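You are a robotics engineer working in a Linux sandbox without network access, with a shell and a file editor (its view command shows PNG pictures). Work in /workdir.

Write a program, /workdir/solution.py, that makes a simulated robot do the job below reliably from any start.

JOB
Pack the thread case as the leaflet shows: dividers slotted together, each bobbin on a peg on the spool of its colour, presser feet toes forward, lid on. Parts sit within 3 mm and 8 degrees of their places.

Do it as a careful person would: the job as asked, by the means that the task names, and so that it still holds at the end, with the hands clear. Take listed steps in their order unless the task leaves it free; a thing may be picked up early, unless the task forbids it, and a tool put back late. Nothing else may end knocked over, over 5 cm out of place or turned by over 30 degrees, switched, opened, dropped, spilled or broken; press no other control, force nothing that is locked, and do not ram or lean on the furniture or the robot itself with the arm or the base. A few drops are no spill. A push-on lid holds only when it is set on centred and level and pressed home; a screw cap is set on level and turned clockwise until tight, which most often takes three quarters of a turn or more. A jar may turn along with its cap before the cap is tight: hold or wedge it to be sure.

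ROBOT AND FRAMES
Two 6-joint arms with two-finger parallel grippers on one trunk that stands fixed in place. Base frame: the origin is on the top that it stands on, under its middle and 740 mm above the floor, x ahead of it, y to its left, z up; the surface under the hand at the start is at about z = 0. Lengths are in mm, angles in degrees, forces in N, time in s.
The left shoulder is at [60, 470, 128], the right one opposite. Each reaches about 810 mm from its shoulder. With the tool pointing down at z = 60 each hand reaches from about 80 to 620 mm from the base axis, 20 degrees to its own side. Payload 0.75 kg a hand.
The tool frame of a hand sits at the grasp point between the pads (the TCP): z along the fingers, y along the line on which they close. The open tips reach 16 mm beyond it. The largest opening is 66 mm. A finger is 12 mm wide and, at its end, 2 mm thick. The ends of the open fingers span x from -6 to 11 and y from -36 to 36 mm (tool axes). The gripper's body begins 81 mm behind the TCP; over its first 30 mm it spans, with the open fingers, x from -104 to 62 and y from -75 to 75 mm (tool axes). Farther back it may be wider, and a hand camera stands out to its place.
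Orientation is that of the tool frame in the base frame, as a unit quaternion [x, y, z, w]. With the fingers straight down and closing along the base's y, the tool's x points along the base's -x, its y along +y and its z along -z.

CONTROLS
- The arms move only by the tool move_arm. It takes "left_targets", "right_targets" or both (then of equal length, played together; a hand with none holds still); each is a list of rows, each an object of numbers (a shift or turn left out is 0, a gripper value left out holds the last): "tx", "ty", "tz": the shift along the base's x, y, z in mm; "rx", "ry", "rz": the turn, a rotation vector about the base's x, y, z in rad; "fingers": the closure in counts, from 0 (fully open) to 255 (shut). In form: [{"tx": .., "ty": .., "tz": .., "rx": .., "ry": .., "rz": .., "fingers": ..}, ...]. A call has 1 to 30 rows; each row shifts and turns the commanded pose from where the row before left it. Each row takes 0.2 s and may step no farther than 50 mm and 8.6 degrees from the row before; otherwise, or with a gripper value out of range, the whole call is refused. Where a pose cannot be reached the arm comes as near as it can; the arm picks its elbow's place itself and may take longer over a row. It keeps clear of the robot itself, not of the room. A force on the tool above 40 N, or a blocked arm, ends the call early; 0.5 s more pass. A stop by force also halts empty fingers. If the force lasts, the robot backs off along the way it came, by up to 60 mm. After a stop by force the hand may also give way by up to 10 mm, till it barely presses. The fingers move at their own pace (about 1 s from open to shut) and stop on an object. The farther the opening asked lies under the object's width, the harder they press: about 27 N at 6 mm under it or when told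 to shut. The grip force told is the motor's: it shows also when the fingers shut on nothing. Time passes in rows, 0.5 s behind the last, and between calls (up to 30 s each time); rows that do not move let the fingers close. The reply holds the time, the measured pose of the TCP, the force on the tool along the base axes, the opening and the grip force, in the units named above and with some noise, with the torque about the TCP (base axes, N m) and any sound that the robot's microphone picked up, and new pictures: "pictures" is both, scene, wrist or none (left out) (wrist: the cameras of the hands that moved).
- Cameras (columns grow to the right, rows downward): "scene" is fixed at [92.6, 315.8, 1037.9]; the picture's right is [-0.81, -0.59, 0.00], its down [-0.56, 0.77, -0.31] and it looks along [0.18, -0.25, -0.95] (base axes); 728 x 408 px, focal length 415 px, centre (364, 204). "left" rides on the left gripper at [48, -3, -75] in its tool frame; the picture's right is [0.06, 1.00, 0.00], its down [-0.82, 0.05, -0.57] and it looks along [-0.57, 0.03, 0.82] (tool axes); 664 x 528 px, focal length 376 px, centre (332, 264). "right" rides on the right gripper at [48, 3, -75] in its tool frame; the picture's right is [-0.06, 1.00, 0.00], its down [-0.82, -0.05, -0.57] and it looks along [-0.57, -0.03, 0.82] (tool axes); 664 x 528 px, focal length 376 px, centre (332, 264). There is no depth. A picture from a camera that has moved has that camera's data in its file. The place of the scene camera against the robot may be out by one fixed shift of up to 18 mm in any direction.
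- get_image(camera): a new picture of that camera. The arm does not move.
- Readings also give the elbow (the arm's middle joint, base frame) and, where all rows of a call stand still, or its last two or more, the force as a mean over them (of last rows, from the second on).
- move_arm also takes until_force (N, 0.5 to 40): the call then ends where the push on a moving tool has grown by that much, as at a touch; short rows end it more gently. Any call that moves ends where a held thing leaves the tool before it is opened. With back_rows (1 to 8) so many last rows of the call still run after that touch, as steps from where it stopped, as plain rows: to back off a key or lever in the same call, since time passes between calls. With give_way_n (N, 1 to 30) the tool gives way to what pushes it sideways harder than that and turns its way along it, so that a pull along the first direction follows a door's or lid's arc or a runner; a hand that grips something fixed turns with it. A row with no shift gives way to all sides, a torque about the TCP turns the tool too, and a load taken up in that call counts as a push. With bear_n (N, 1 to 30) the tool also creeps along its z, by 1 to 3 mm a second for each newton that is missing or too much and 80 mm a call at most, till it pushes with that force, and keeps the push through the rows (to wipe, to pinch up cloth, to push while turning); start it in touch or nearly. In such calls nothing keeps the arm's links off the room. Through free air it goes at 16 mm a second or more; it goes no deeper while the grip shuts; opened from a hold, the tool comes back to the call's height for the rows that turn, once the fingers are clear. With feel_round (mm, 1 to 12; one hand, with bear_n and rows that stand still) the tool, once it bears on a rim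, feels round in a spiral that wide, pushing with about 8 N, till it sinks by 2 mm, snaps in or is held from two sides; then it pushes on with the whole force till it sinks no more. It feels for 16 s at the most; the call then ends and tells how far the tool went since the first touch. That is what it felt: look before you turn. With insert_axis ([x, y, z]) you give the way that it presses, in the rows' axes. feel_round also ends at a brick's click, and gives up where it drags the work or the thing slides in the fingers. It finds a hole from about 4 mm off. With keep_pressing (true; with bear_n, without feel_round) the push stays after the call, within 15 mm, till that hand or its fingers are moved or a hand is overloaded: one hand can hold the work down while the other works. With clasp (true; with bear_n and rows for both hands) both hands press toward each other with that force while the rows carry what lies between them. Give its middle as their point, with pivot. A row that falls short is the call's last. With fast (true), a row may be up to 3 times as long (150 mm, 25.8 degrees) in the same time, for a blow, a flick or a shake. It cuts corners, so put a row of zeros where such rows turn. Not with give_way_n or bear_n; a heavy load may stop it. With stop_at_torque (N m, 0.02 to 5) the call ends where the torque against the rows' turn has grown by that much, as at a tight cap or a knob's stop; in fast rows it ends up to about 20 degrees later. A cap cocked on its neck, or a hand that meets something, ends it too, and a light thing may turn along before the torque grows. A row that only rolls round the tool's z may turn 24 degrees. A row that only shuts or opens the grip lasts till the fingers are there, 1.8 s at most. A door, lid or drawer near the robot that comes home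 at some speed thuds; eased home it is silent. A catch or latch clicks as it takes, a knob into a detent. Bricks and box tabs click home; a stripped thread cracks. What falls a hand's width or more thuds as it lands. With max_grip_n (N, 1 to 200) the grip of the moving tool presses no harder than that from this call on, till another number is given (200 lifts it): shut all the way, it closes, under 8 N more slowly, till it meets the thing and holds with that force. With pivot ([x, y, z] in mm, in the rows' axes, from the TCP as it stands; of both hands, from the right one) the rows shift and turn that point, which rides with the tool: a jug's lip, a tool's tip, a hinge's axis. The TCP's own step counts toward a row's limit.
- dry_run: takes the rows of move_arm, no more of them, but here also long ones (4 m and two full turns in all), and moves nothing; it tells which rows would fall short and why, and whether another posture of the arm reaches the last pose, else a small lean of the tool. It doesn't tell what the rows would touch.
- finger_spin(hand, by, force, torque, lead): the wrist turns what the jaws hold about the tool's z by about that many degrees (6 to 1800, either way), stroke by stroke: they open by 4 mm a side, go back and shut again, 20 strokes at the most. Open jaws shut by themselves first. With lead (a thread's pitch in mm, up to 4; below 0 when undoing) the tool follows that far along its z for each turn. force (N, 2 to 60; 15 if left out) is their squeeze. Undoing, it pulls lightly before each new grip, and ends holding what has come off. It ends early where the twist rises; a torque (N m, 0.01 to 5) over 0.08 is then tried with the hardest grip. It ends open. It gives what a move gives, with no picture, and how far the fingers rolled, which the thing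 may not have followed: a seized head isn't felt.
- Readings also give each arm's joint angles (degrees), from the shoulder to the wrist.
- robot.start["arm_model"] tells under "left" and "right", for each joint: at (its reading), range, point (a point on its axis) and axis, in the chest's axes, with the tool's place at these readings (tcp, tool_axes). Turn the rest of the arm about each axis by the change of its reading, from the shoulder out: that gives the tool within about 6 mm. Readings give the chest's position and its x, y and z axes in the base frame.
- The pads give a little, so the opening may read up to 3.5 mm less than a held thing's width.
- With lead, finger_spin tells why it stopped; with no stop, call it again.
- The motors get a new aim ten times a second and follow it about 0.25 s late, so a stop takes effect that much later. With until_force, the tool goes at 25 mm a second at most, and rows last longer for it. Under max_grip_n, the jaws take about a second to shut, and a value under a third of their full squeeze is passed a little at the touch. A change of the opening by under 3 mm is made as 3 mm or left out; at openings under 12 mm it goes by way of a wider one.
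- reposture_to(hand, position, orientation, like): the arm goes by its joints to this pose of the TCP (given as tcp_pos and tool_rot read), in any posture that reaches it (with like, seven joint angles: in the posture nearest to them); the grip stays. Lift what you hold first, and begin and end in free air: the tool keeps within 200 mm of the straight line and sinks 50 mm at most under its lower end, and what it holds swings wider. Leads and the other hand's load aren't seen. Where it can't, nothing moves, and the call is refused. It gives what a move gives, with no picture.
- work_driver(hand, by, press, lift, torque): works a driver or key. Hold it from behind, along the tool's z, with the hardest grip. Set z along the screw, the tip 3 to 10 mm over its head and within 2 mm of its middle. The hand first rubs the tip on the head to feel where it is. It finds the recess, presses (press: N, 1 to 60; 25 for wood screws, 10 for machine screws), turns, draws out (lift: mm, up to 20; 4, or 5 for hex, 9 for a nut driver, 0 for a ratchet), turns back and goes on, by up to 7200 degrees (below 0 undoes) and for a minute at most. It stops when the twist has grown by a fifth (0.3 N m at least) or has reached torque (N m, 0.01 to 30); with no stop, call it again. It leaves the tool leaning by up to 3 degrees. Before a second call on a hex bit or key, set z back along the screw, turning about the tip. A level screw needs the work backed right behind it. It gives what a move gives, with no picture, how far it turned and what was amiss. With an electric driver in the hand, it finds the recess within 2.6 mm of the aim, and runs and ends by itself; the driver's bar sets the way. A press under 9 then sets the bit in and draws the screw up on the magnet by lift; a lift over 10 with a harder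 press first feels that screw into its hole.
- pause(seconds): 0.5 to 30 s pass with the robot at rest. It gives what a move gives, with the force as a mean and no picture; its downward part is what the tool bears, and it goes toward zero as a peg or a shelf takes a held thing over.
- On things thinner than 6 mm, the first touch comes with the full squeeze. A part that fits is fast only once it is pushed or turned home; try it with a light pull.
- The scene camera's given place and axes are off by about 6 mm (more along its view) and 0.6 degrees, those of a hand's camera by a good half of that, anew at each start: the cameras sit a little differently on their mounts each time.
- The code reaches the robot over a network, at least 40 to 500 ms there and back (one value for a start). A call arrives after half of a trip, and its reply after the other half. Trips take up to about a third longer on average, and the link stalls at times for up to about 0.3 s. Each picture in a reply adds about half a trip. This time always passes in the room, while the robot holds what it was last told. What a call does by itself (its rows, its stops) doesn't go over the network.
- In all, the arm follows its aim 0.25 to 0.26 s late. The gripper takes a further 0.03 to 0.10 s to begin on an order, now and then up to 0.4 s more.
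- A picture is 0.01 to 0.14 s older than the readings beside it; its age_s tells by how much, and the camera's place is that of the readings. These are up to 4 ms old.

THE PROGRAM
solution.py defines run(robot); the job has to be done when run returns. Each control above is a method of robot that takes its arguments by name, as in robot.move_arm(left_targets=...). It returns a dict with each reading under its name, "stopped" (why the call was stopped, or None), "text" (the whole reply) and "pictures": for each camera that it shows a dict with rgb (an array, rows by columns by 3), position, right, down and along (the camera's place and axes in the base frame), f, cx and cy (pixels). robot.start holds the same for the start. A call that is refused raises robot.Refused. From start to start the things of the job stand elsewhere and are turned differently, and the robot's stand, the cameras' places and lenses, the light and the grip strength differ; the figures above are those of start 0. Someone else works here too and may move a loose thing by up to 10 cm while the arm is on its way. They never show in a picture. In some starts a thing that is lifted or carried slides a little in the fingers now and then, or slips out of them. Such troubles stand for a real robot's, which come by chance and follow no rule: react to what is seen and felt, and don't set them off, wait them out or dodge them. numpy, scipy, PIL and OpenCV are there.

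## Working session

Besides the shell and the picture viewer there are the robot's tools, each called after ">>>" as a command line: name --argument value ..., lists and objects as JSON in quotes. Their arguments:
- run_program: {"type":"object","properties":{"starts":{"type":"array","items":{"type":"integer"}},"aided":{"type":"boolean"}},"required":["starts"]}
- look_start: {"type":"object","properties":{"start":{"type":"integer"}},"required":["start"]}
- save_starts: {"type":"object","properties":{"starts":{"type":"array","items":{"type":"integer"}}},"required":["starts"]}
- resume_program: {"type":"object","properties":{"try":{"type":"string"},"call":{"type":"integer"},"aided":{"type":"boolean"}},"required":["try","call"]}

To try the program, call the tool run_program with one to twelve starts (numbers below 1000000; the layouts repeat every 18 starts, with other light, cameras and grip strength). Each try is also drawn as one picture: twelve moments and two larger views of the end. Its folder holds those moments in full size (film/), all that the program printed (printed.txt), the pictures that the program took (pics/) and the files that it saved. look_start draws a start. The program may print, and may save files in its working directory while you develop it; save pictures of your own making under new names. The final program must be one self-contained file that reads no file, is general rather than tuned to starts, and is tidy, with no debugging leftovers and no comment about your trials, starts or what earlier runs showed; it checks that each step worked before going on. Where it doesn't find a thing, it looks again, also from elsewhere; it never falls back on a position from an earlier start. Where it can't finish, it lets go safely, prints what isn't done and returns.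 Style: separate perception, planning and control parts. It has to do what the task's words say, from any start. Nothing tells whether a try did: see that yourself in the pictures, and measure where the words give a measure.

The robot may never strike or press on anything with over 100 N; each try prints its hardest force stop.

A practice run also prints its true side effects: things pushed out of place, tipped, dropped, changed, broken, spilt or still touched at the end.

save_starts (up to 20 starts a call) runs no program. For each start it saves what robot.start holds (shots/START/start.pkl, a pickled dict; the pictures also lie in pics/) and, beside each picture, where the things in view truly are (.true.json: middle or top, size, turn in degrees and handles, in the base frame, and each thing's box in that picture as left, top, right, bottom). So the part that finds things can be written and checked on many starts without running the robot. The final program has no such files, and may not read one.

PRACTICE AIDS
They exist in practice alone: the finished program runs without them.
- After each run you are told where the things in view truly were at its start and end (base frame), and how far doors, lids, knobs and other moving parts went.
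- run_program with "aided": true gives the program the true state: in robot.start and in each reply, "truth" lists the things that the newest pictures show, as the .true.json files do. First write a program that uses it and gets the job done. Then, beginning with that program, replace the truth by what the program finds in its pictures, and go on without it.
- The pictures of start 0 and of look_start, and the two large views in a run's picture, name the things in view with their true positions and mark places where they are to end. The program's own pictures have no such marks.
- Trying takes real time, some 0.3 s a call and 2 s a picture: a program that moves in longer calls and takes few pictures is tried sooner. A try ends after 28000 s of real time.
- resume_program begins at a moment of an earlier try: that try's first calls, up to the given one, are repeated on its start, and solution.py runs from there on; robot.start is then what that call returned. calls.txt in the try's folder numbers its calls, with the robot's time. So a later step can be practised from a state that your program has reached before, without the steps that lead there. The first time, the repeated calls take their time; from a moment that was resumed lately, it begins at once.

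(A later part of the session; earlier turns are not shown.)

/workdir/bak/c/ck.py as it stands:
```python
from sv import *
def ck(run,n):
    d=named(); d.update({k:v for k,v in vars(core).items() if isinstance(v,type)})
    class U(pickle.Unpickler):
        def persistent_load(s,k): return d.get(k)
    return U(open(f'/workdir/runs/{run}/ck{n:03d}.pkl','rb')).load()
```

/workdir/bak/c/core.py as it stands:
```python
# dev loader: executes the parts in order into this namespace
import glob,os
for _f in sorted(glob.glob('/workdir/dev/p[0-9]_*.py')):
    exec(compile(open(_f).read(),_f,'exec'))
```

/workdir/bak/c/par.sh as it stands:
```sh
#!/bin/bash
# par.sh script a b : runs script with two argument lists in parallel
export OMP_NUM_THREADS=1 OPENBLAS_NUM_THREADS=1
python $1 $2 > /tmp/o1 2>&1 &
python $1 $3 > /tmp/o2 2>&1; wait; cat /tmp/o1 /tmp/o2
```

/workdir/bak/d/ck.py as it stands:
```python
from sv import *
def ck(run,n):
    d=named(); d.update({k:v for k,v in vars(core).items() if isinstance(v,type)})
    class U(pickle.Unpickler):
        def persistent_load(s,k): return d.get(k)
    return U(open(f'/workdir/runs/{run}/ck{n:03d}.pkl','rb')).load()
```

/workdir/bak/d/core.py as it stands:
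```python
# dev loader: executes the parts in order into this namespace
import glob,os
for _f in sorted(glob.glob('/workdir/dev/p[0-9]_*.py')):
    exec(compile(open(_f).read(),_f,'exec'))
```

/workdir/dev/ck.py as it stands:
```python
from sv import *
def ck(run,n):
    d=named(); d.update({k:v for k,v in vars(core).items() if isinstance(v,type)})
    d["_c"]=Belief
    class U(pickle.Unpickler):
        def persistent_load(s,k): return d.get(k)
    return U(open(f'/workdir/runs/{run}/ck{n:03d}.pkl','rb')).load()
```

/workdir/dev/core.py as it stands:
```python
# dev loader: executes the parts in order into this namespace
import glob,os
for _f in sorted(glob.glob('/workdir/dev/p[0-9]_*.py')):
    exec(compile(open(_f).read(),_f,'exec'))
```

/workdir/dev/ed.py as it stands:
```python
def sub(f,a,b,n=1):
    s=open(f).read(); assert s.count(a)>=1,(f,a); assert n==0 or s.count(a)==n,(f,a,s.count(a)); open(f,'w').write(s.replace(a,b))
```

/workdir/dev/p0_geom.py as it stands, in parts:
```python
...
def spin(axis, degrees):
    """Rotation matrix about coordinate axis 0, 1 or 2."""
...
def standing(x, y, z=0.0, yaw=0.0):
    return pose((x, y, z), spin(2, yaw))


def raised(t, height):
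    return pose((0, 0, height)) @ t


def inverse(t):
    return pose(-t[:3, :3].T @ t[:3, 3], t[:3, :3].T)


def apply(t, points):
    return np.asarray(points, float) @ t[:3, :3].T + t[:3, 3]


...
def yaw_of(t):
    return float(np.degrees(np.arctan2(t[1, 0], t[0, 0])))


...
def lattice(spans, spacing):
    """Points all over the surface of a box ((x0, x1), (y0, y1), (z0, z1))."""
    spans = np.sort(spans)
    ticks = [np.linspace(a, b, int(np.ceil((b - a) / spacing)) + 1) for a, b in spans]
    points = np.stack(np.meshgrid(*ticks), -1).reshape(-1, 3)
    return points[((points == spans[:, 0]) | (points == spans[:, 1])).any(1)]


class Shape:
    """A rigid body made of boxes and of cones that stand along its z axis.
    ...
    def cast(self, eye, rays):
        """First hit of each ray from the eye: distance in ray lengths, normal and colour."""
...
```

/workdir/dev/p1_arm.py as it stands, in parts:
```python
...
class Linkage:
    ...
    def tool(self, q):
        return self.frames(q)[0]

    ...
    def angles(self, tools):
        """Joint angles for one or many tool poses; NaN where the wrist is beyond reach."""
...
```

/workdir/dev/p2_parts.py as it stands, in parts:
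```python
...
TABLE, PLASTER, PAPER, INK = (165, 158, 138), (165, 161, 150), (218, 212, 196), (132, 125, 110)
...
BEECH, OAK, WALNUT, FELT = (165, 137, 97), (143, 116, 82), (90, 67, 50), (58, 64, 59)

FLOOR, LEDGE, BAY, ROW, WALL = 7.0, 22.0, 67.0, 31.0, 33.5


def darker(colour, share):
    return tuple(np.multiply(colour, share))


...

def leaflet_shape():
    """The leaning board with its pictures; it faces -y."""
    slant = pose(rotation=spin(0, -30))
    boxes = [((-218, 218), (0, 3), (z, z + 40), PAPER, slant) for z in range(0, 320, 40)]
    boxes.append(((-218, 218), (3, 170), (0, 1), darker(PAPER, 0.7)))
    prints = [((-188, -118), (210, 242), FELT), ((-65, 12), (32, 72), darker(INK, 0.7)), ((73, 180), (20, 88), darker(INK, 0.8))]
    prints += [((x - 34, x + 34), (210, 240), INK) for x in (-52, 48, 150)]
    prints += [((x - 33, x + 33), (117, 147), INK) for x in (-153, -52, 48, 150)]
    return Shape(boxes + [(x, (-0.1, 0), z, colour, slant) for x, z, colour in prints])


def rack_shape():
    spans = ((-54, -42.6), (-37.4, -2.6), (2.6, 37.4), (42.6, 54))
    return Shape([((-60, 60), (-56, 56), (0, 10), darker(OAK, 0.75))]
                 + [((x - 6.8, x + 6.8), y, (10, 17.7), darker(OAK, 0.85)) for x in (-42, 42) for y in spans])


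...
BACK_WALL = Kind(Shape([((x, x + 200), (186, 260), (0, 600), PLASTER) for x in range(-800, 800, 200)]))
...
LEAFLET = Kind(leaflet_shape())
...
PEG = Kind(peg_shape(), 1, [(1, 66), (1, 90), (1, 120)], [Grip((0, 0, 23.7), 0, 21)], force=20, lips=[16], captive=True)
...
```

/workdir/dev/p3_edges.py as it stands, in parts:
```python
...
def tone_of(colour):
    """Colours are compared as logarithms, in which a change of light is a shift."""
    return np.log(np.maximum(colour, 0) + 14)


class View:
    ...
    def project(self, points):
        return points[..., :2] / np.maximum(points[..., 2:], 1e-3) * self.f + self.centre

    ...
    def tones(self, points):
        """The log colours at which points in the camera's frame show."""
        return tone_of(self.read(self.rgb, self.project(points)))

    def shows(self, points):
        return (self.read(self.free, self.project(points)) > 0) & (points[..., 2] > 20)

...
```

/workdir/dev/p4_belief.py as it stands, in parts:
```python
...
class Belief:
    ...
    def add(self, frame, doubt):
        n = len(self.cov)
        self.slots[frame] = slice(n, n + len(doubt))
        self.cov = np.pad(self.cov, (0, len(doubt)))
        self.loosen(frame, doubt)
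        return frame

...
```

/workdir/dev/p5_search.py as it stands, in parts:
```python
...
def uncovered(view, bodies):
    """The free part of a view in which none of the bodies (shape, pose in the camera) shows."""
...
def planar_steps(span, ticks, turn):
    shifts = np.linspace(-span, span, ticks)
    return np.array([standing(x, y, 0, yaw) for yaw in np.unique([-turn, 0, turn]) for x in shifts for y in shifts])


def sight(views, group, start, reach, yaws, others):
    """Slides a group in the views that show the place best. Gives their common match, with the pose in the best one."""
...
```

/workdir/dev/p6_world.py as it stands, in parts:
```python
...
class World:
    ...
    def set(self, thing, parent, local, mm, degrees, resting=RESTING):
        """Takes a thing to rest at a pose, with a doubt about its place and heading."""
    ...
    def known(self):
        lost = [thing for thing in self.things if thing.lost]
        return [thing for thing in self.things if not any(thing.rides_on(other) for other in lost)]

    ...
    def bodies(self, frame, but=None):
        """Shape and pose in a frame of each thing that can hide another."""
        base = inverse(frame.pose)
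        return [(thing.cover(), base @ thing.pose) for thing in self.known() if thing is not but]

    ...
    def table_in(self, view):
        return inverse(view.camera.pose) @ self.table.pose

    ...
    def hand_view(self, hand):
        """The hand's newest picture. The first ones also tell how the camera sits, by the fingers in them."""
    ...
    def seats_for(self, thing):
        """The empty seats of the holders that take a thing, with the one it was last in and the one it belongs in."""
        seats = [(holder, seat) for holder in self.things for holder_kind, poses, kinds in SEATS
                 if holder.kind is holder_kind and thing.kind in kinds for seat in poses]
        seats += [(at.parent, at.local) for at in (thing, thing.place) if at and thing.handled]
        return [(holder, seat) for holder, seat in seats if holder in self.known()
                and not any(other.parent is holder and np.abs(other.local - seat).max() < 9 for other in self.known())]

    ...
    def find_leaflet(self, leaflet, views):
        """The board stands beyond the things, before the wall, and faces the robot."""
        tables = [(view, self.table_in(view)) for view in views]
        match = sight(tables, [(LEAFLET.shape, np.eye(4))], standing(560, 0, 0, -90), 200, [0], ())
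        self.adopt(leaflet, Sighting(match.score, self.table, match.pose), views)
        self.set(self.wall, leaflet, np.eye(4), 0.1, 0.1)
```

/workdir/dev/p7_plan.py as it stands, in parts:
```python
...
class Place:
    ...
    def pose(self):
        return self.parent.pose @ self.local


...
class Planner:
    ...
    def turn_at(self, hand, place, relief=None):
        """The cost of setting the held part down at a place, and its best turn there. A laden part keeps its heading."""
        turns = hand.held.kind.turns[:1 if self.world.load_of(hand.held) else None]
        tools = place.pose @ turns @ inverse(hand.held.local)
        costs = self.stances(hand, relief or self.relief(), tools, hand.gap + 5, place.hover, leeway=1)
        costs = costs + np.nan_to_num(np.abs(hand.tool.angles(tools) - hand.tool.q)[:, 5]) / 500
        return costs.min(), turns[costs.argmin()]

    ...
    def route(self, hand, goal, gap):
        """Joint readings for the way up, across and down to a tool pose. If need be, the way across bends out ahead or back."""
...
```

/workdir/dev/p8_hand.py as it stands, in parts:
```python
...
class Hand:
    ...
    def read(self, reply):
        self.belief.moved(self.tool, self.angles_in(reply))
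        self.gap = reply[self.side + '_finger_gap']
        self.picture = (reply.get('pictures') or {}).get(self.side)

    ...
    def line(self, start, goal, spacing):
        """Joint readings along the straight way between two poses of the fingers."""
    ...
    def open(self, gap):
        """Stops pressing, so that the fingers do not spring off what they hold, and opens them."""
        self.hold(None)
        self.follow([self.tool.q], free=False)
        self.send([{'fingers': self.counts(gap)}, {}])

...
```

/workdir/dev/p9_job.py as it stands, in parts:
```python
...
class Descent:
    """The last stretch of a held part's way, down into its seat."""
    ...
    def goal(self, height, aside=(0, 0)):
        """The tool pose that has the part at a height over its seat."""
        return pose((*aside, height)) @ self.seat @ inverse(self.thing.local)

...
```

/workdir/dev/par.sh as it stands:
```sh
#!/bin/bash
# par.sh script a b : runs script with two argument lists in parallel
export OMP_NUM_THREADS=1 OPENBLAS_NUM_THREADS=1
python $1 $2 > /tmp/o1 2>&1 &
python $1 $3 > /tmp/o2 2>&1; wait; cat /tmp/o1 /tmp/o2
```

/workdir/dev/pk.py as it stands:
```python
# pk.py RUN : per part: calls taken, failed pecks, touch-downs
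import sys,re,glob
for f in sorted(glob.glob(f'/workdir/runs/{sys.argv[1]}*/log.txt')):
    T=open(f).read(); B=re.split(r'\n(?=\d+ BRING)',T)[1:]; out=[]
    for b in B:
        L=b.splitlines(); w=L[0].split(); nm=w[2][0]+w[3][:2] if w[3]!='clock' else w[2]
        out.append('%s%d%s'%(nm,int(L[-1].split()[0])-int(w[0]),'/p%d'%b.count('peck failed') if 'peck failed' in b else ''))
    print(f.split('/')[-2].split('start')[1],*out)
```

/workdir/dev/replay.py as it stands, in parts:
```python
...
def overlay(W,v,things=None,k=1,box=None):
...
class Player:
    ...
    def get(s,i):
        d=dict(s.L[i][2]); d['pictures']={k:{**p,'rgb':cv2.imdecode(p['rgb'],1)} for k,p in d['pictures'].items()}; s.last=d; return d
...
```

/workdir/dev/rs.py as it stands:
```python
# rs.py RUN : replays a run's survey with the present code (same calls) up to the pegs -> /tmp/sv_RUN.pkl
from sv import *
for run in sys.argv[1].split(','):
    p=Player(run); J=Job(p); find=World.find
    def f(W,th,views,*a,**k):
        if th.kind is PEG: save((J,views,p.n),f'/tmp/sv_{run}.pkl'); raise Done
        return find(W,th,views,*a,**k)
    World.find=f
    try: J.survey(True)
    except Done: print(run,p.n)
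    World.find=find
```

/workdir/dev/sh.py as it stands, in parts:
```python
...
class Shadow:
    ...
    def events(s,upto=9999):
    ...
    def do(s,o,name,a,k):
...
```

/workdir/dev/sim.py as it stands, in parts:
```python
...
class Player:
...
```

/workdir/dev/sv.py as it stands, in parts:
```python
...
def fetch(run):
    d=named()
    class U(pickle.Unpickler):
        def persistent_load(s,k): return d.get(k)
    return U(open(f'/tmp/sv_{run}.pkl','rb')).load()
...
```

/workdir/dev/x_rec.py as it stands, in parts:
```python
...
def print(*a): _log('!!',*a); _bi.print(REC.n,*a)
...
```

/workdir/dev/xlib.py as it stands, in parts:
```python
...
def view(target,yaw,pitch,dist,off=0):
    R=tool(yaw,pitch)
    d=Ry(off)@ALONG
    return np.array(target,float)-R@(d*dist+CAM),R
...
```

View /workdir/v/a.png

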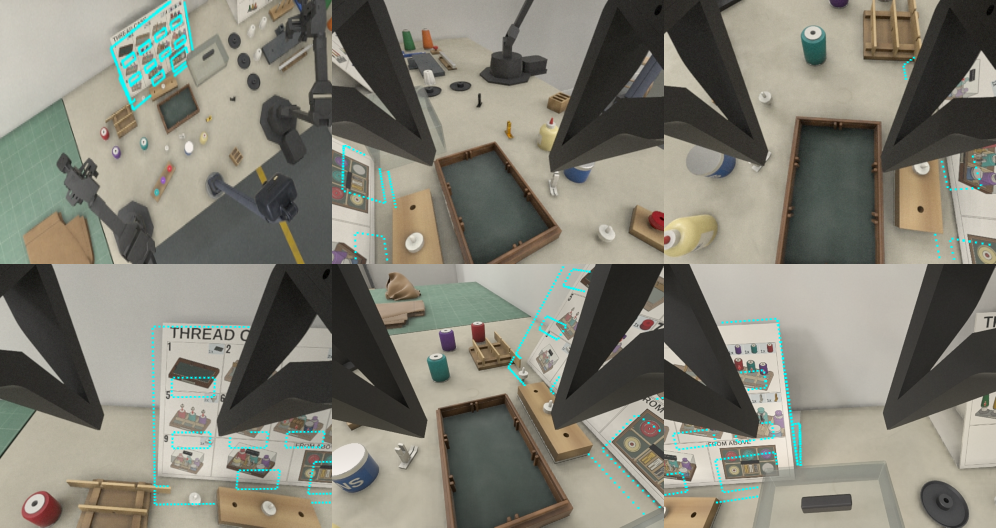

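```bash
cd /workdir/dev && ./par.sh rs.py 022_start88,022_start80,022_start84,022_start86 022_start83,022_start73,022_start74,022_start76 | tr '\n' ' '; cat > lf.py <<'EOF'
from sv import *
from scipy import optimize
def rect(W,v,t,U,V,slant=30):
    P=np.stack([U,V*np.sin(np.radians(slant)),V*np.cos(np.radians(slant))],-1)
    s=apply(W.table_in(v)@t,P); free=v.read(v.unc,v.project(s))>0
    return v.read(v.rgb,v.project(s)),free&(s[...,2]>20),s[...,2]
def prep(run):
    J,views,n=fetch(run); W=J.world
    for v in views: v.unc=uncovered(v,[(th.kind.shape,inverse(v.camera.pose)@th.pose) for th in W.known() if th.kind not in (LEAFLET,BACK_WALL)])
    return J,W,views
EOF
cat > t.py <<'EOF'
from lf import *
U,V=np.meshgrid(np.arange(-210,210,4.),np.arange(310,10,-4.))
ims=[]
for run in ('022_start73','022_start76'):
    J,W,views=prep(run); t0=J.leaflet.local
    def cost(p,sg):
        t=standing(p[0],t0[1,3],0,p[1]); R=[rect(W,v,t,U,V,p[2]) for v in views[1:]]
        L=[]
        for c,m,d in R:
            if m.mean()<.1: continue
            g=np.log(c.mean(2)+14)*m; mm=m*1.; a=cv2.GaussianBlur(g,(0,0),sg)/(cv2.GaussianBlur(mm,(0,0),sg)+1e-6)-cv2.GaussianBlur(g,(0,0),12)/(cv2.GaussianBlur(mm,(0,0),12)+1e-6); L.append((a*m,m))
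        S=sum(a for a,m in L); Q=sum(a*a for a,m in L); N=sum(m*1. for a,m in L)
        return -(S*S-Q).sum()/((N-1)*Q).sum()
    p=np.array([t0[0,3],yaw_of(t0),30])
    for sg in (3,1): r=optimize.minimize(cost,p,(sg,),'Nelder-Mead',options=dict(initial_simplex=p+np.vstack([np.zeros(3),np.diag([5,1,1])]),xatol=.05,fatol=1e-4)); p=r.x
    print(run,t0[:2,3],p,r.fun)
    U2,V2=np.meshgrid(np.arange(-250,250,1.),np.arange(350,-20,-1.)); t=standing(p[0],t0[1,3],0,p[1])
    R=[rect(W,v,t,U2,V2,p[2]) for v in views]; w=[m/d**4 for c,m,d in R]
    im=sum(c*x[...,None] for (c,m,d),x in zip(R,w))/(sum(w)[...,None]+1e-20); im=np.clip(im,0,255).astype(np.uint8)
    for k in range(0,500,50): cv2.line(im,(k,0),(k,8),(255,0,0)); cv2.line(im,(0,k),(8,k),(255,0,0))
    ims.append(im)
cv2.imwrite('../v/a.png',np.hstack(ims)[...,::-1])
EOF
python t.py
```

```text
022_start88 21 022_start80 21 022_start84 21 022_start86 21 022_start83 21 022_start73 21 022_start74 21 022_start76 23 022_start73 [567.   -42.33] [555.41 -88.83  29.99] -0.9727740730704879
022_start76 [546.44 -55.21] [542.13 -89.09  30.37] -0.9722058181817417
```

View /workdir/v/a.png

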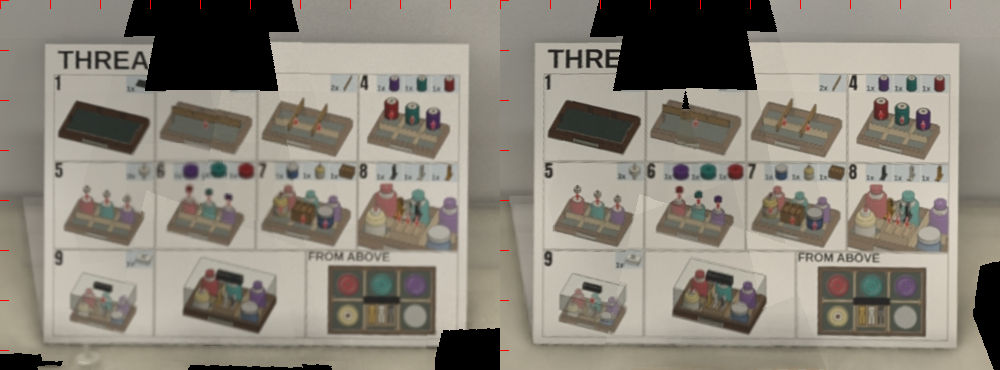

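```bash
cd /workdir/dev && python - <<'EOF'
from ed import sub
s=open('p2_parts.py').read()
a=s.index('def leaflet_shape'); b=s.index('def rack_shape')
s=s[:a]+'''def leaflet_shape():
    """The leaning board with its pictures; it faces -y."""
    boxes = [((-212, 212), (0, 3), (z, z + 44), PAPER, SLANT) for z in range(0, 308, 44)]
    boxes.append(((-212, 212), (3, 170), (0, 1), darker(PAPER, 0.7)))
    prints = [((-191, -116), (206, 240), FELT), ((-68, 14), (26, 74), darker(INK, 0.7)), ((70, 179), (16, 84), darker(INK, 0.8)),
              ((-181, -123), (22, 58), INK), ((103, 198), (101, 156), INK)]
    prints += [((x - 37, x + 37), (204, 240), INK) for x in (-52, 50, 152)]
    prints += [((x - 35, x + 35), (110, 148), INK) for x in (-152, -51, 50)]
    return Shape(boxes + [(x, (-0.1, 0), z, colour, SLANT) for x, z, colour in prints])


'''+s[b:]
open('p2_parts.py','w').write(s)
sub('p2_parts.py','''67.0, 31.0, 33.5
''','''67.0, 31.0, 33.5
SLANT = pose(rotation=spin(0, -30))
''')
s=open('p5_search.py').read()
s+='''

def print_match(view, poses):
    """For each pose of the leaflet in the camera, how well the light and dark of its print agree with the view."""
    face, eye = apply(SLANT, lattice(((-200, 200), (0, 0), (10, 270)), 11)), np.array([0, -500.0, 400])
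    ink = tone_of(LEAFLET.shape.cast(eye, face - eye)[2]).mean(1)
    seen = face @ poses[:, :3, :3].transpose(0, 2, 1) + poses[:, None, :3, 3]
    shown = view.shows(seen)
    count = shown.sum(1, keepdims=True) + 1e-6
    a, b = (shown * (light - (shown * light).sum(1, keepdims=True) / count) for light in (ink, view.tones(seen).mean(2)))
    return count[:, 0] * (a * b).sum(1) / np.sqrt((a * a).sum(1) * (b * b).sum(1) + 1)
'''
open('p5_search.py','w').write(s)
s=open('p6_world.py').read()
a=s.index('        tables = [(view, self.table_in(view)) for view in views]\n        match = sight(tables, [(LEAFLET')
s=s[:a]+'''        t = standing(540, 0, 0, -90)
        for span, ticks, turn in ((180, 25, 0), (12, 5, 3), (6, 5, 2), (3, 3, 1), (1.5, 3, 0.5)):
            poses = t @ planar_steps(span, ticks, turn)
            t = poses[np.argmax(sum(print_match(view, self.table_in(view) @ poses) for view in views))]
        self.set(leaflet, self.table, t, 0.1, 0.1)
        self.set(self.wall, leaflet, np.eye(4), 0.1, 0.1)
'''
open('p6_world.py','w').write(s)
EOF
cat > t.py <<'EOF'
from lf import *
import time
R={}; ims=[]
U2,V2=np.meshgrid(np.arange(60,190,1.),np.arange(92,8,-1.))
for f in sorted(glob.glob('/tmp/sv_*.pkl')):
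    run=f[8:-4]; J,W,views=prep(run); n=int(run.split('start')[1]); o=J.leaflet.pose.copy()
    W.find_leaflet(J.leaflet,views[:1]); a=J.leaflet.pose.copy(); t0=time.time(); W.find_leaflet(J.leaflet,views); L=J.leaflet.pose
    R.setdefault(n%18,[]).append('%d:(%d %d %.1f; top %d %d %.0f; old %d)'%(n,*L[:2,3],yaw_of(L),*(a-L)[:2,3],yaw_of(a)-yaw_of(L),(o-L)[0,3]))
    r=[rect(W,v,J.leaflet.local,U2,V2) for v in views]; w=[m/d**4 for c,m,d in r]
    ims.append(np.clip(sum(c*x[...,None] for (c,m,d),x in zip(r,w))/(sum(w)[...,None]+1e-20)*1.3,0,255).astype(np.uint8))
for k in sorted(R): print(k,*R[k])
print(time.time()-t0)
ims+=[ims[0]*0]*(-len(ims)%7)
cv2.imwrite('../v/a.png',np.vstack([np.hstack(ims[i:i+7]) for i in range(0,len(ims),7)])[...,::-1])
EOF
python t.py
```

```text
0 18:(559 51 -88.5; top -1 -4 -1; old -2)
1 19:(554 -49 -88.5; top 1 -3 0; old 5) 37:(558 -47 -88.0; top 3 -5 -1; old 24) 73:(554 -49 -88.0; top 0 -1 -1; old 12)
2 38:(498 -4 -89.5; top 1 0 0; old 8) 74:(494 -3 -88.5; top 0 0 -0; old 0)
3 21:(548 52 -88.5; top 1 -5 -0; old -3) 75:(548 45 -89.0; top 1 1 -0; old -31)
4 40:(542 -49 -88.5; top 0 -3 -0; old 3) 76:(539 -49 -89.0; top -1 -6 0; old 6)
5 23:(563 115 -88.5; top 0 0 -0; old 0)
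6 42:(553 -47 -89.0; top 2 -2 -1; old 6)
7 43:(542 23 -90.0; top 0 1 -0; old 1)
8 80:(499 -1 -89.0; top 1 2 -0; old 5)
9 45:(554 46 -88.0; top 0 1 -1; old 0)
10 28:(553 -46 -89.5; top 3 -4 0; old 6)
11 29:(493 -70 -88.5; top 0 -3 0; old 2) 47:(493 -70 -90.5; top 1 -3 1; old 3) 83:(493 -74 -89.5; top 1 0 0; old 13)
12 30:(548 -67 -91.0; top 4 0 1; old 9) 84:(547 -67 -90.5; top 3 1 0; old 34)
13 31:(551 66 -88.0; top 1 -3 -0; old 18)
14 86:(548 47 -89.0; top 1 -1 -0; old -4)
15 51:(554 -49 -88.0; top 1 -1 -0; old 3)
16 88:(496 -1 -89.0; top 1 0 0; old -9)
1.7941429615020752
```

View /workdir/v/a.png

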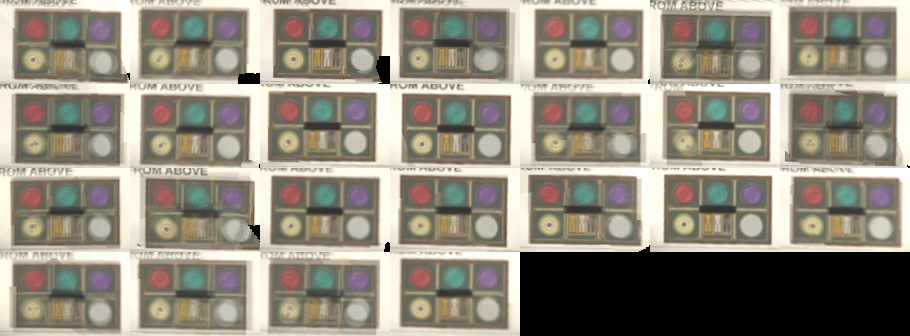

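```bash
cd /workdir/dev && cat > t.py <<'EOF'
from sh import *
import collections
for run in ('022_start86','022_start74','022_start80','022_start84'):
    p=Player(run); C=collections.Counter(); names=set()
    for n in range(len(p.L)):
        tr=p.L[n][2].get('truth') or []
        if p.L[n][2].get('pictures'): C[len(tr)]+=1
        for t in tr:
            if t['name'] not in KINDS: names.add((t['name'],n,*t['centre'],t['tilt']))
    print(run,dict(C),sorted(names,key=lambda x:x[1])[-3:])
EOF
python t.py; ./lg 022_start75 53 100 'settle|m rack'
```

```text
022_start86 {16: 158} []
022_start74 {16: 142} []
022_start80 {16: 188} []
022_start84 {16: 167} []
56 g miss [.6 -.3 0] F [-1.2 .3 -5.4]
56 picked gap 3.2 [.2 0 -1.2 0 -.1 0]
57 m long divider .38 .61 w8 [-.1 .9 0 2.3 0 .1]
57 m case .41 .79 w3 [-1.1 .2 .2 0 .2 0]
57 true-est [-.5 -.8 -.9]
58 m long divider .38 .62 w8 [-.1 0 .1 .1 .1 0]
58 m case .49 .81 w3 [.3 -.1 -.2 0 0 0]
58 true-est [0 -.6 -.9]
63 wiggle miss [1.7 2.2 2.6] F [8.8 -11.4 .3]
64 g miss [1.4 2.1 14.0] F [2.9 -1.5 18.4]
65 g miss [-.7 1.6 -8.0] F [.5 -2.1 -9.7]
65 !! the long divider does not go home
67 g miss [-.7 1.3 -1.2] F [.1 -.1 -5.8]
68 m long divider .51 .59 w9 [.4 0 -.8 0 .1 .4]
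69 m long divider .46 .48 w8 [.3 .1 -.4 .1 -.6 0]
70 g miss [0 -2.5 7.1] F [-1.7 6.4 24.4]
71 g miss [.1 -2.6 2.0] F [.7 5.1 9.0]
73 g miss [-.1 1.3 -1.8] F [-.9 .3 -6.4]
73 LEVEL [1.0 .3 3.6 .5 .1 .1]
74 m long divider .47 .44 w9 [.1 0 -.1 0 0 -.1]
74 m case .41 .77 w3 [2.4 1.1 -.2 .3 -.3 .1]
74 true-est [0 -2.5 .2]
75 m long divider .46 .48 w9 [0 0 0 0 0 0]
75 m case .42 .78 w3 [.3 0 -.2 .1 0 0]
75 true-est [.2 -2.2 -.8]
78 wiggle miss [.6 -1.8 1.4] F [-9.4 13.4 -.5]
79 g miss [1.4 -3.0 13.3] F [-1.8 .9 14.6]
80 g miss [.1 .1 -3.1] F [1.0 -1.1 -6.2]
80 !! the long divider does not go home
82 g miss [0 -.3 -2.1] F [-.6 .3 -5.2]
83 m long divider .34 .48 w9 [.1 -.1 .2 -.1 1.3 -.5]
83 m case .46 .78 w3 [.8 .3 -.2 .1 0 0]
83 true-est [1.0 -1.5 -.5]
84 m long divider .33 .50 w9 [-.1 0 .1 0 .2 0]
84 m case .44 .78 w3 [.3 .2 -.2 .1 -.1 .1]
84 true-est [.1 -2.0 -.2]
86 wiggle miss [-.1 -1.8 -.1] F [-6.4 8.5 -.8]
87 g miss [.3 -2.6 13.7] F [1.4 -3.9 16.9]
88 g miss [1.1 -1.8 -2.1] F [-.6 -.7 -4.6]
88 !! the long divider does not go home
90 g miss [.4 -1.1 -1.1] F [-.2 -.9 -5.6]
91 m long divider .61 .69 w9 [-1.9 -.1 -.1 .1 4.6 .2]
92 m long divider .49 .69 w8 [0 0 0 0 0 -.1]
93 g miss [-1.0 -5.1 10.3] F [-2.2 4.3 24.7]
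94 g miss [-.8 -3.6 1.7] F [-1.6 -2.0 6.3]
96 g miss [.1 -.8 .3] F [.2 -.4 -6.2]
96 LEVEL [-.4 -.1 1.7 -.5 4.6 .2]
97 m long divider .38 .53 w9 [-.3 .2 .2 .5 .2 0]
97 m case .49 .80 w3 [0 -.4 .1 0 0 0]
97 true-est [-.3 .4 -.1]
98 m long divider .37 .55 w9 [-.1 0 .1 .1 .1 0]
98 m case .48 .76 w3 [-.4 .1 -.1 0 .1 .1]
98 true-est [-.7 0 -.6]
```

```bash
cd /workdir/dev && cat > t.py <<'EOF'
from sh import *
import traceback
S=Shadow('022_start88',431); J=S.J
for e in S.events(449): S.do(*e)
h=J.hands[1]; pl=J.lid.place; print(h.held and h.held.name,h.tool.q)
c,turn=J.planner.turn_at(h,pl); D=Descent(h,pl,turn); print(c,pl.hover)
for z in (0,30,pl.hover,100,130,160): print(z,h.tool.angles(D.goal(z)))
try: print(J.planner.route(h,D.goal(pl.hover),h.gap))
except Setback: print(traceback.format_exc()[-600:])
print(h.linkage.low,h.linkage.high)
for z in (0,30,60,90): print(z,h.tool.angles(raised(h.tool.pose,z)))
EOF
python t.py; ./lg 022_start88 444 452; for s in 80 84 86 88 83 73 74 76; do n=$(grep -n "wiggle" ../runs/022_start$s/log.txt | tail -1 | cut -d: -f2 | cut -d' ' -f1); echo "-- $s"; ./lg 022_start$s $n $((n+12)) 'opening|TRUTH|true-est'; done
```

```text
lid [ 50.57  34.17  65.14 -17.7  103.04 -43.6 ]
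1.344778725881037 73.44351786740899
0 [ 58.3   36.42  62.92  25.05  59.73 130.07]
30 [ 58.3   35.59  58.6   24.03  64.5  132.25]
73.44351786740899 [ 58.3   35.67  50.16  22.84  72.32 135.44]
100 [ 58.3   36.81  43.03  22.3   77.95 137.55]
130 [ 58.3   40.18  31.02  21.88  86.1  140.45]
160 [nan nan nan nan nan nan]
Traceback (most recent call last):
  File "/workdir/dev/t.py", line 8, in <module>
    try: print(J.planner.route(h,D.goal(pl.hover),h.gap))
               ~~~~~~~~~~~~~~~^^^^^^^^^^^^^^^^^^^^^^^^^^
  File "/workdir/dev/p7_plan.py", line 258, in route
    return (hand.line(start, ends[0], 40) if lowest[0] < level else []) + corners[1:] + \
            ~~~~~~~~~^^^^^^^^^^^^^^^^^^^^
  File "/workdir/dev/p8_hand.py", line 106, in line
    raise Setback(f'the {self.side} arm does not reach')
core.Setback: the right arm does not reach

[-175. -104.    2. -175. -105. -175.] [175.  70. 178. 175. 126. 175.]
0 [ 50.57  34.17  65.14 -17.7  103.04 -43.6 ]
30 [ 50.57  33.37  60.74 -18.2  107.9  -45.48]
60 [ 50.57  33.25  55.22 -18.95 113.17 -47.65]
90 [ 50.57  34.02  48.14 -20.1  119.02 -50.28]
444 m lid .74 .76 w11 [-.6 .1 .3 0 .1 0]
447 settle 2 [.2 -1.1 .4]
449 g miss [0 1.0 -.1] F [.9 2.0 -9.1]
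449 picked gap 15.7 [.7 0 -.2 0 0 0]
449 !! the right arm does not reach
451 g miss [.4 1.7 -1.1] F [2.4 2.2 -8.0]
452 m lid .79 .69 w6 [0 -.3 -3.4 -.2 -.1 .1]
-- 80
468 wiggle miss [.9 1.5 1.9] F [5.6 13.2 -1.0]
469 g miss [.6 1.1 3.7] F [3.0 6.0 4.4]
470 g miss [.7 1.8 20.0] F [-.2 .2 19.2]
471 g miss [.9 2.1 3.1] F [-6.7 -12.7 -2.8]
472 g miss [-.6 2.8 -.1] F [3.4 6.4 -8.8]
473 g miss [-.1 2.4 2.9] F [1.6 5.8 4.3]
474 g miss [.4 2.8 19.9] F [-.9 .8 19.4]
475 g miss [.3 2.2 2.9] F [-6.2 -13.5 -2.6]
476 g miss [.7 2.3 -1.0] F [2.0 2.5 -10.9]
477 g miss [.3 2.2 2.8] F [7.4 17.2 -1.0]
478 g miss [.1 2.1 19.8] F [-1.0 1.4 18.2]
479 g miss [.3 1.6 3.2] F [-7.8 -13.0 -4.3]
-- 84
433 wiggle miss [.7 -1.0 -.3] F [8.0 11.7 -1.3]
434 g miss [.9 -.7 2.2] F [.1 -.1 5.7]
435 g miss [1.1 -.4 19.5] F [-.6 -2.0 19.5]
436 g miss [1.1 -.2 2.7] F [-8.0 -11.6 -4.0]
440 m case .37 .46 w5 [2.5 .2 -1.9 -.3 -.3 0]
440 m lid .49 .27 w34 [-.8 .4 1.2 .1 .3 .1]
442 m case .35 .23 w5 [-.5 -.9 1.7 .1 0 -.2]
442 m lid .65 .43 w39 [2.2 -1.4 -1.6 -.1 -.3 -.1]
442 put off [-.3 .7 1.5 0 0]
-- 86
408 wiggle miss [.4 .2 -.5] F [-6.2 -16.2 -4.9]
409 g miss [.4 .4 3.0] F [6.2 19.1 -.5]
410 g miss [.2 1.2 19.6] F [-.6 1.4 20.0]
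411 g miss [.4 1.2 2.7] F [-6.2 -12.7 -3.5]
415 m case .30 .44 w5 [.4 -.3 -.1 -.1 0 .1]
415 m lid .51 .23 w32 [1.2 3.1 3.9 .2 .3 -.3]
416 m case .33 .34 w6 [.6 -.3 1.1 .1 0 -.1]
416 m lid .57 .32 w39 [-2.2 -.1 -3.4 .2 -.2 .2]
416 put off [1.0 -.5 2.4 .3 -.2]
-- 88
471 wiggle miss [.3 .8 -.5] F [-1.9 -4.9 -.5]
472 g miss [.4 .8 2.5] F [8.7 15.4 .7]
473 g miss [.6 .8 19.6] F [-2.2 -9.1 17.6]
474 g miss [.6 1.0 2.8] F [-8.1 -15.4 -.6]
478 m case .35 .47 w5 [-.5 -.5 -.5 -.2 0 .1]
478 m lid .48 08 w31 [-.8 -1.2 1.3 -.4 -.4 .3]
480 m case .28 .32 w4 [0 .7 .3 0 .1 -.1]
480 m lid .55 .23 w38 [-.5 .9 .1 .3 0 -.2]
480 put off [-1.3 1.4 1.8 .4 .1]
-- 83
468 wiggle miss [2.5 .1 .6] F [1.6 3.3 -3.1]
469 g miss [2.2 0 3.2] F [.8 -1.1 5.3]
470 g miss [2.4 -.5 20.1] F [-2.0 -6.7 32.2]
471 g miss [2.4 -.4 3.1] F [-4.3 -11.2 1.1]
472 g miss [3.3 -1.1 -1.3] F [1.8 .3 -9.6]
473 g miss [3.6 -.2 2.5] F [3.8 4.1 8.4]
474 g miss [2.4 -.3 19.9] F [-1.0 -5.1 30.3]
475 g miss [2.5 0 2.9] F [-3.7 -10.6 -.5]
479 m case .32 .46 w5 [1.6 .2 0 -.1 -.1 -.1]
479 m lid .45 .15 w34 [-3.6 -1.0 3.4 .1 -.1 -.2]
480 m case .34 .42 w4 [.5 .2 -1.1 -.1 .3 .1]
480 m lid .52 .16 w38 [-.4 .6 0 .3 .2 .2]
480 put off [-.8 .4 3.0 .2 -.1]
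-- 73
415 wiggle miss [-2.1 1.0 1.4] F [-4.2 -10.4 -2.3]
416 g miss [-2.9 1.1 3.3] F [-3.3 .1 4.9]
417 g miss [-3.5 .9 20.2] F [-3.9 -4.5 23.0]
418 g miss [-3.4 1.1 3.2] F [-6.8 -12.9 -.7]
419 g miss [-4.1 1.1 -1.9] F [-6.4 -11.2 -7.0]
420 g miss [-4.2 1.3 2.6] F [.4 6.1 9.8]
421 g miss [-3.1 .4 20.1] F [-2.0 -2.3 24.3]
422 g miss [-3.0 .6 3.2] F [-6.8 -14.1 .3]
423 g miss [-4.0 1.4 -.9] F [-5.4 -9.1 -7.1]
424 g miss [-4.0 1.5 2.5] F [1.1 7.7 9.3]
425 g miss [-2.9 .3 20.0] F [-1.7 -2.1 25.2]
426 g miss [-2.8 .5 3.0] F [-7.1 -14.2 -1.3]
427 g miss [-3.8 1.5 -1.8] F [-6.6 -12.0 -7.1]
-- 74
390 wiggle miss [.2 .8 .7] F [-3.8 -7.9 -4.5]
391 g miss [.4 .9 2.8] F [1.6 5.0 5.8]
392 g miss [1.0 2.0 20.2] F [-.7 -.6 21.6]
393 g miss [.9 1.6 3.4] F [-5.8 -10.9 -1.8]
394 g miss [1.0 2.4 2.4] F [-.9 -1.9 -8.7]
395 g miss [.8 2.1 2.3] F [4.6 8.2 4.3]
396 g miss [.7 2.2 20.1] F [-2.4 -3.9 19.6]
397 g miss [.5 1.6 3.2] F [-5.0 -10.6 -1.6]
401 m case .33 .46 w4 [.4 .2 -.8 -.2 -.1 .2]
401 m lid .45 .17 w34 [-2.8 1.6 2.2 .3 -.2 -.2]
-- 76
433 wiggle miss [1.4 -1.1 -.4] F [6.5 15.7 -3.6]
434 g miss [1.6 -.7 2.4] F [1.6 .3 4.1]
435 g miss [1.5 -.8 19.6] F [1.2 0 20.8]
436 g miss [1.6 -.9 2.8] F [-4.1 -13.0 -2.6]
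440 m case .30 .43 w6 [1.2 -.3 .3 0 -.1 -.1]
440 m lid .48 .16 w33 [-2.5 -.8 3.0 -.1 -.1 -.3]
441 m case .35 .55 w4 [-.6 .5 .3 .1 .1 .1]
441 m lid .57 .35 w32 [1.1 0 -2.5 -.1 .1 .2]
441 put off [-.2 -.8 2.0 .2 -.2]
```

```bash
cd /workdir/dev && grep "find" ../runs/022_start80/log.txt | awk '{ if ($0 !~ /\[\([^()]*\)\]$/ || $1>21) print }' | head -22 | cut -c1-140; python pk.py 022 | cut -c1-200; ./lg 022_start74 138 150 'settle'
```

```text
21 find teal bobbin 15 0.74 [(0.74, 267, 315, 0), (0.74, 267, 315, 0)]
21 find peg 15 0.64 [(0.64, 437, -607, 0), (0.64, 414, 74, 1), (0.64, 414, 74, 1)]
22 find peg 1 0.00 [(0.34, 419, -611, 90), (0.3, 427, -615, 120), (0.27, 413, -648, 66)]
22 find peg 15 0.63 [(0.63, 414, 74, 0), (0.63, 414, 74, 0), (0.29, 308, -598, 120)]
23 find peg 1 0.00 []
23 find peg 15 0.64 [(0.64, 414, 74, 0), (0.64, 414, 74, 0), (0.33, 340, -596, 66)]
24 find peg 1 0.00 []
24 find peg 15 0.65 [(0.65, 414, 75, 0), (0.65, 414, 75, 0), (0.36, 316, -583, 0)]
25 find peg 1 0.00 []
27 find peg 16 0.67 [(0.67, 414, 75, 0), (0.67, 414, 75, 0), (0.43, 316, -583, 0)]
28 find peg 1 0.00 []
28 find peg 16 0.68 [(0.68, 414, 75, 0), (0.68, 414, 75, 0), (0.38, 308, -598, 120)]
29 find peg 1 0.00 []
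29 find peg 16 0.69 [(0.69, 414, 75, 0), (0.69, 414, 75, 0), (0.45, 316, -583, 0)]
30 find peg 1 0.00 []
34 find peg 20 0.69 [(0.69, 414, 75, 0), (0.69, 414, 75, 0), (0.4, 317, -584, 0)]
35 find peg 1 0.00 []
35 find peg 20 0.69 [(0.69, 414, 75, 0), (0.69, 414, 75, 0), (0.41, 317, -584, 0)]
36 find peg 1 0.00 []
36 find peg 20 0.70 [(0.7, 414, 75, 0), (0.7, 414, 75, 0), (0.41, 317, -584, 0)]
37 find peg 1 0.00 []
42 find peg 24 0.70 [(0.7, 414, 75, 0), (0.7, 414, 75, 0), (0.46, 315, -585, 0)]
73 ldi16 sdi16 sdi15 rsp15 tsp17 psp26 peg19 peg16 peg29 rbo17 tbo20 pbo21/p1 fbl24 obo14 pti14 gfo17 wfo67/p17 bfo20 lid42
74 ldi17 sdi19 sdi17 rsp15 tsp20 psp20 peg31 peg18 peg16 rbo15 tbo23/p1 pbo23/p1 fbl21 obo19 pti22 gfo18 wfo18 bfo19 lid43
75 ldi57 sdi16 sdi19 rsp20 tsp19 psp16 peg27/p1 peg17 peg259
76 ldi17 sdi18 sdi18 rsp23 tsp49 psp17 peg21 peg26 peg20 rbo26/p1 tbo19 pbo22/p1 fbl20 obo16 pti29 gfo23/p2 wfo16 bfo18 lid27
80 ldi16 sdi15 sdi18 rsp16 tsp20 psp30 peg20 peg22 peg23 rbo17 tbo17 pbo16 fbl17 obo32 pti25 gfo31/p2 wfo20 bfo22 obo16 lid47
83 ldi21 sdi35 sdi16 rsp29 tsp17 psp14 peg27 peg18 peg19 rbo19 tbo15 pbo89/p18 fbl17 obo18 pti23 gfo21/p1 wfo17 bfo20 lid32
84 ldi19 sdi17 sdi30 rsp25 tsp51 psp19 peg19 peg21 peg15 rbo18 tbo16 pbo21/p1 fbl34 obo19 pti16 gfo15 wfo20/p1 bfo21 lid38
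86 ldi18 sdi16 sdi15 rsp17 tsp35 psp25 peg31 peg20 peg18 rbo17 tbo16 pbo22/p1 fbl23 obo18 pti18 gfo31 wfo18 bfo17 lid28
88 ldi17 sdi15 sdi20 rsp53 tsp22 psp21 peg19 peg24 peg30 rbo15 tbo15 pbo16 fbl25 obo19 pti17 gfo22 wfo23/p1 bfo37/p3 lid63
138 m peg False .30 -.23 w31 SHIFT .27/125>.30/121 
138 m case .30 .54 w4 [-.2 .7 .1 .1 0 0]
138 m purple spool .35 .50 w31 [-.1 0 .3 -.1 .1 0]
138 true-est [0 .5 1.0]
139 m peg .26 .36 w31 [-.1 .1 .3 .3 .5 0]
140 m peg .28 -.21 w32 [0 0 .3 .1 .2 0]
140 m case .30 .53 w4 [.1 .3 .1 0 0 0]
140 m purple spool .34 .50 w33 [0 0 .3 0 0 0]
140 true-est [.1 .7 .3]
141 m peg .31 08 w32 [0 .1 0 .1 0 0]
141 m case .28 .51 w3 [-.1 -.3 .3 0 .1 0]
141 m purple spool .31 .58 w24 [-.1 .2 .4 0 0 0]
141 true-est [-.7 -.1 .5]
144 g miss [-.6 -.4 1.9] F [1.4 1.0 2.8]
145 g miss [-.3 .1 2.5] F [1.1 2.8 6.4]
146 m peg False .40 .24 w29 SHIFT .32/104>.40/131 
146 m case .31 .45 w2 [-.1 -.3 -.2 0 .1 -.1]
146 m purple spool .28 .48 w13 [-.2 .5 .4 -.1 0 0]
146 true-est [0 -.4 1.2]
147 g miss [-1.1 -1.0 -1.3] F [-.6 .1 -5.2]
147 !! the peg does not go home
149 g miss [-.6 -1.2 -1.3] F [.8 -.1 -5.6]
150 m peg .40 -.11 w32 [.1 0 .1 -.2 -.3 0]
150 m case .46 .48 w5 [.6 .9 .2 .1 0 .1]
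150 m purple spool .35 .51 w35 [0 -.3 -.1 0 .1 -.1]
150 true-est [0 0 .6]
```

```bash
cd /workdir/dev && grep "find peg" ../runs/022_start80/log.txt | tail -4 | cut -c1-120; cat > t.py <<'EOF'
from sv import *
J,views,n=fetch('022_start80'); W=J.world; p=Player('022_start80')
W.find_leaflet(J.leaflet,views)
ims=[]
for k in (22,23):
    d=p.get(k)
    for h in J.hands: h.read(d)
h=[h for h in J.hands if h.picture][0]; v=W.hand_view(h)
st=J.holders[2]; print(st.pose[:3,3],yaw_of(st.pose))
th=J.pegs[0]; others=W.bodies(W.table)
for holder,seat in W.seats_for(th):
    t=inverse(W.table.pose)@holder.pose@seat
    for reach in (0,5):
        m=sight([(v,W.table_in(v))],[(PEG.shape,np.eye(4))],t,reach,[0],others); print(t[:3,3],reach,m.score,m.weight,m.pose[:3,3])
    if t[1,3]>50: W.set(th,holder,seat,.1,.1)
for vv in [v]+views:
    s=apply(inverse(vv.camera.pose)@th.pose,(0,0,19))
    if vv.shows(s[None])[0]:
        c=vv.project(s); hh=50/s[2]*vv.f; ims.append(overlay(W,vv,k=250/(2*hh),box=(c[0]-hh,c[1]-hh,c[0]+hh,c[1]+hh)))
ims=ims[:8]; ims+=[ims[0]*0]*(-len(ims)%4)
cv2.imwrite('../v/a.png',np.vstack([np.hstack(ims[i:i+4]) for i in range(0,len(ims),4)])[...,::-1])
EOF
python t.py
```

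```text
217 find peg 1 0.76 [(0.76, 414, 72, 0)]
218 find peg 1 0.00 []
218 find peg 1 0.92 [(0.92, 414, 72, 0)]
219 find peg 1 0.65 [(0.65, 414, 72, 0), (0.65, 414, 72, 0)]
[417.61  17.99   2.55] 94.95260530650143
[422.53 -37.76  10.52] 0 -0.7781227249792352 10.208482853223593 [421.16 -39.39  10.54]
[422.53 -37.76  10.52] 5 -0.5706417025041269 4.715111111111111 [413.86 -36.5   10.59]
[417.69  18.03  10.34] 0 -0.9940242024785766 35.99294846937232 [419.06  19.65  10.32]
[417.69  18.03  10.34] 5 -1.01292625796354 36.81867076973353 [414.94  14.76  10.38]
[412.86  73.82  10.16] 0 -0.26664790686329076 33.632260150141875 [414.48  72.45  10.15]
[412.86  73.82  10.16] 5 0.45055824693685137 33.90274628369866 [419.43  73.97  10.11]
```

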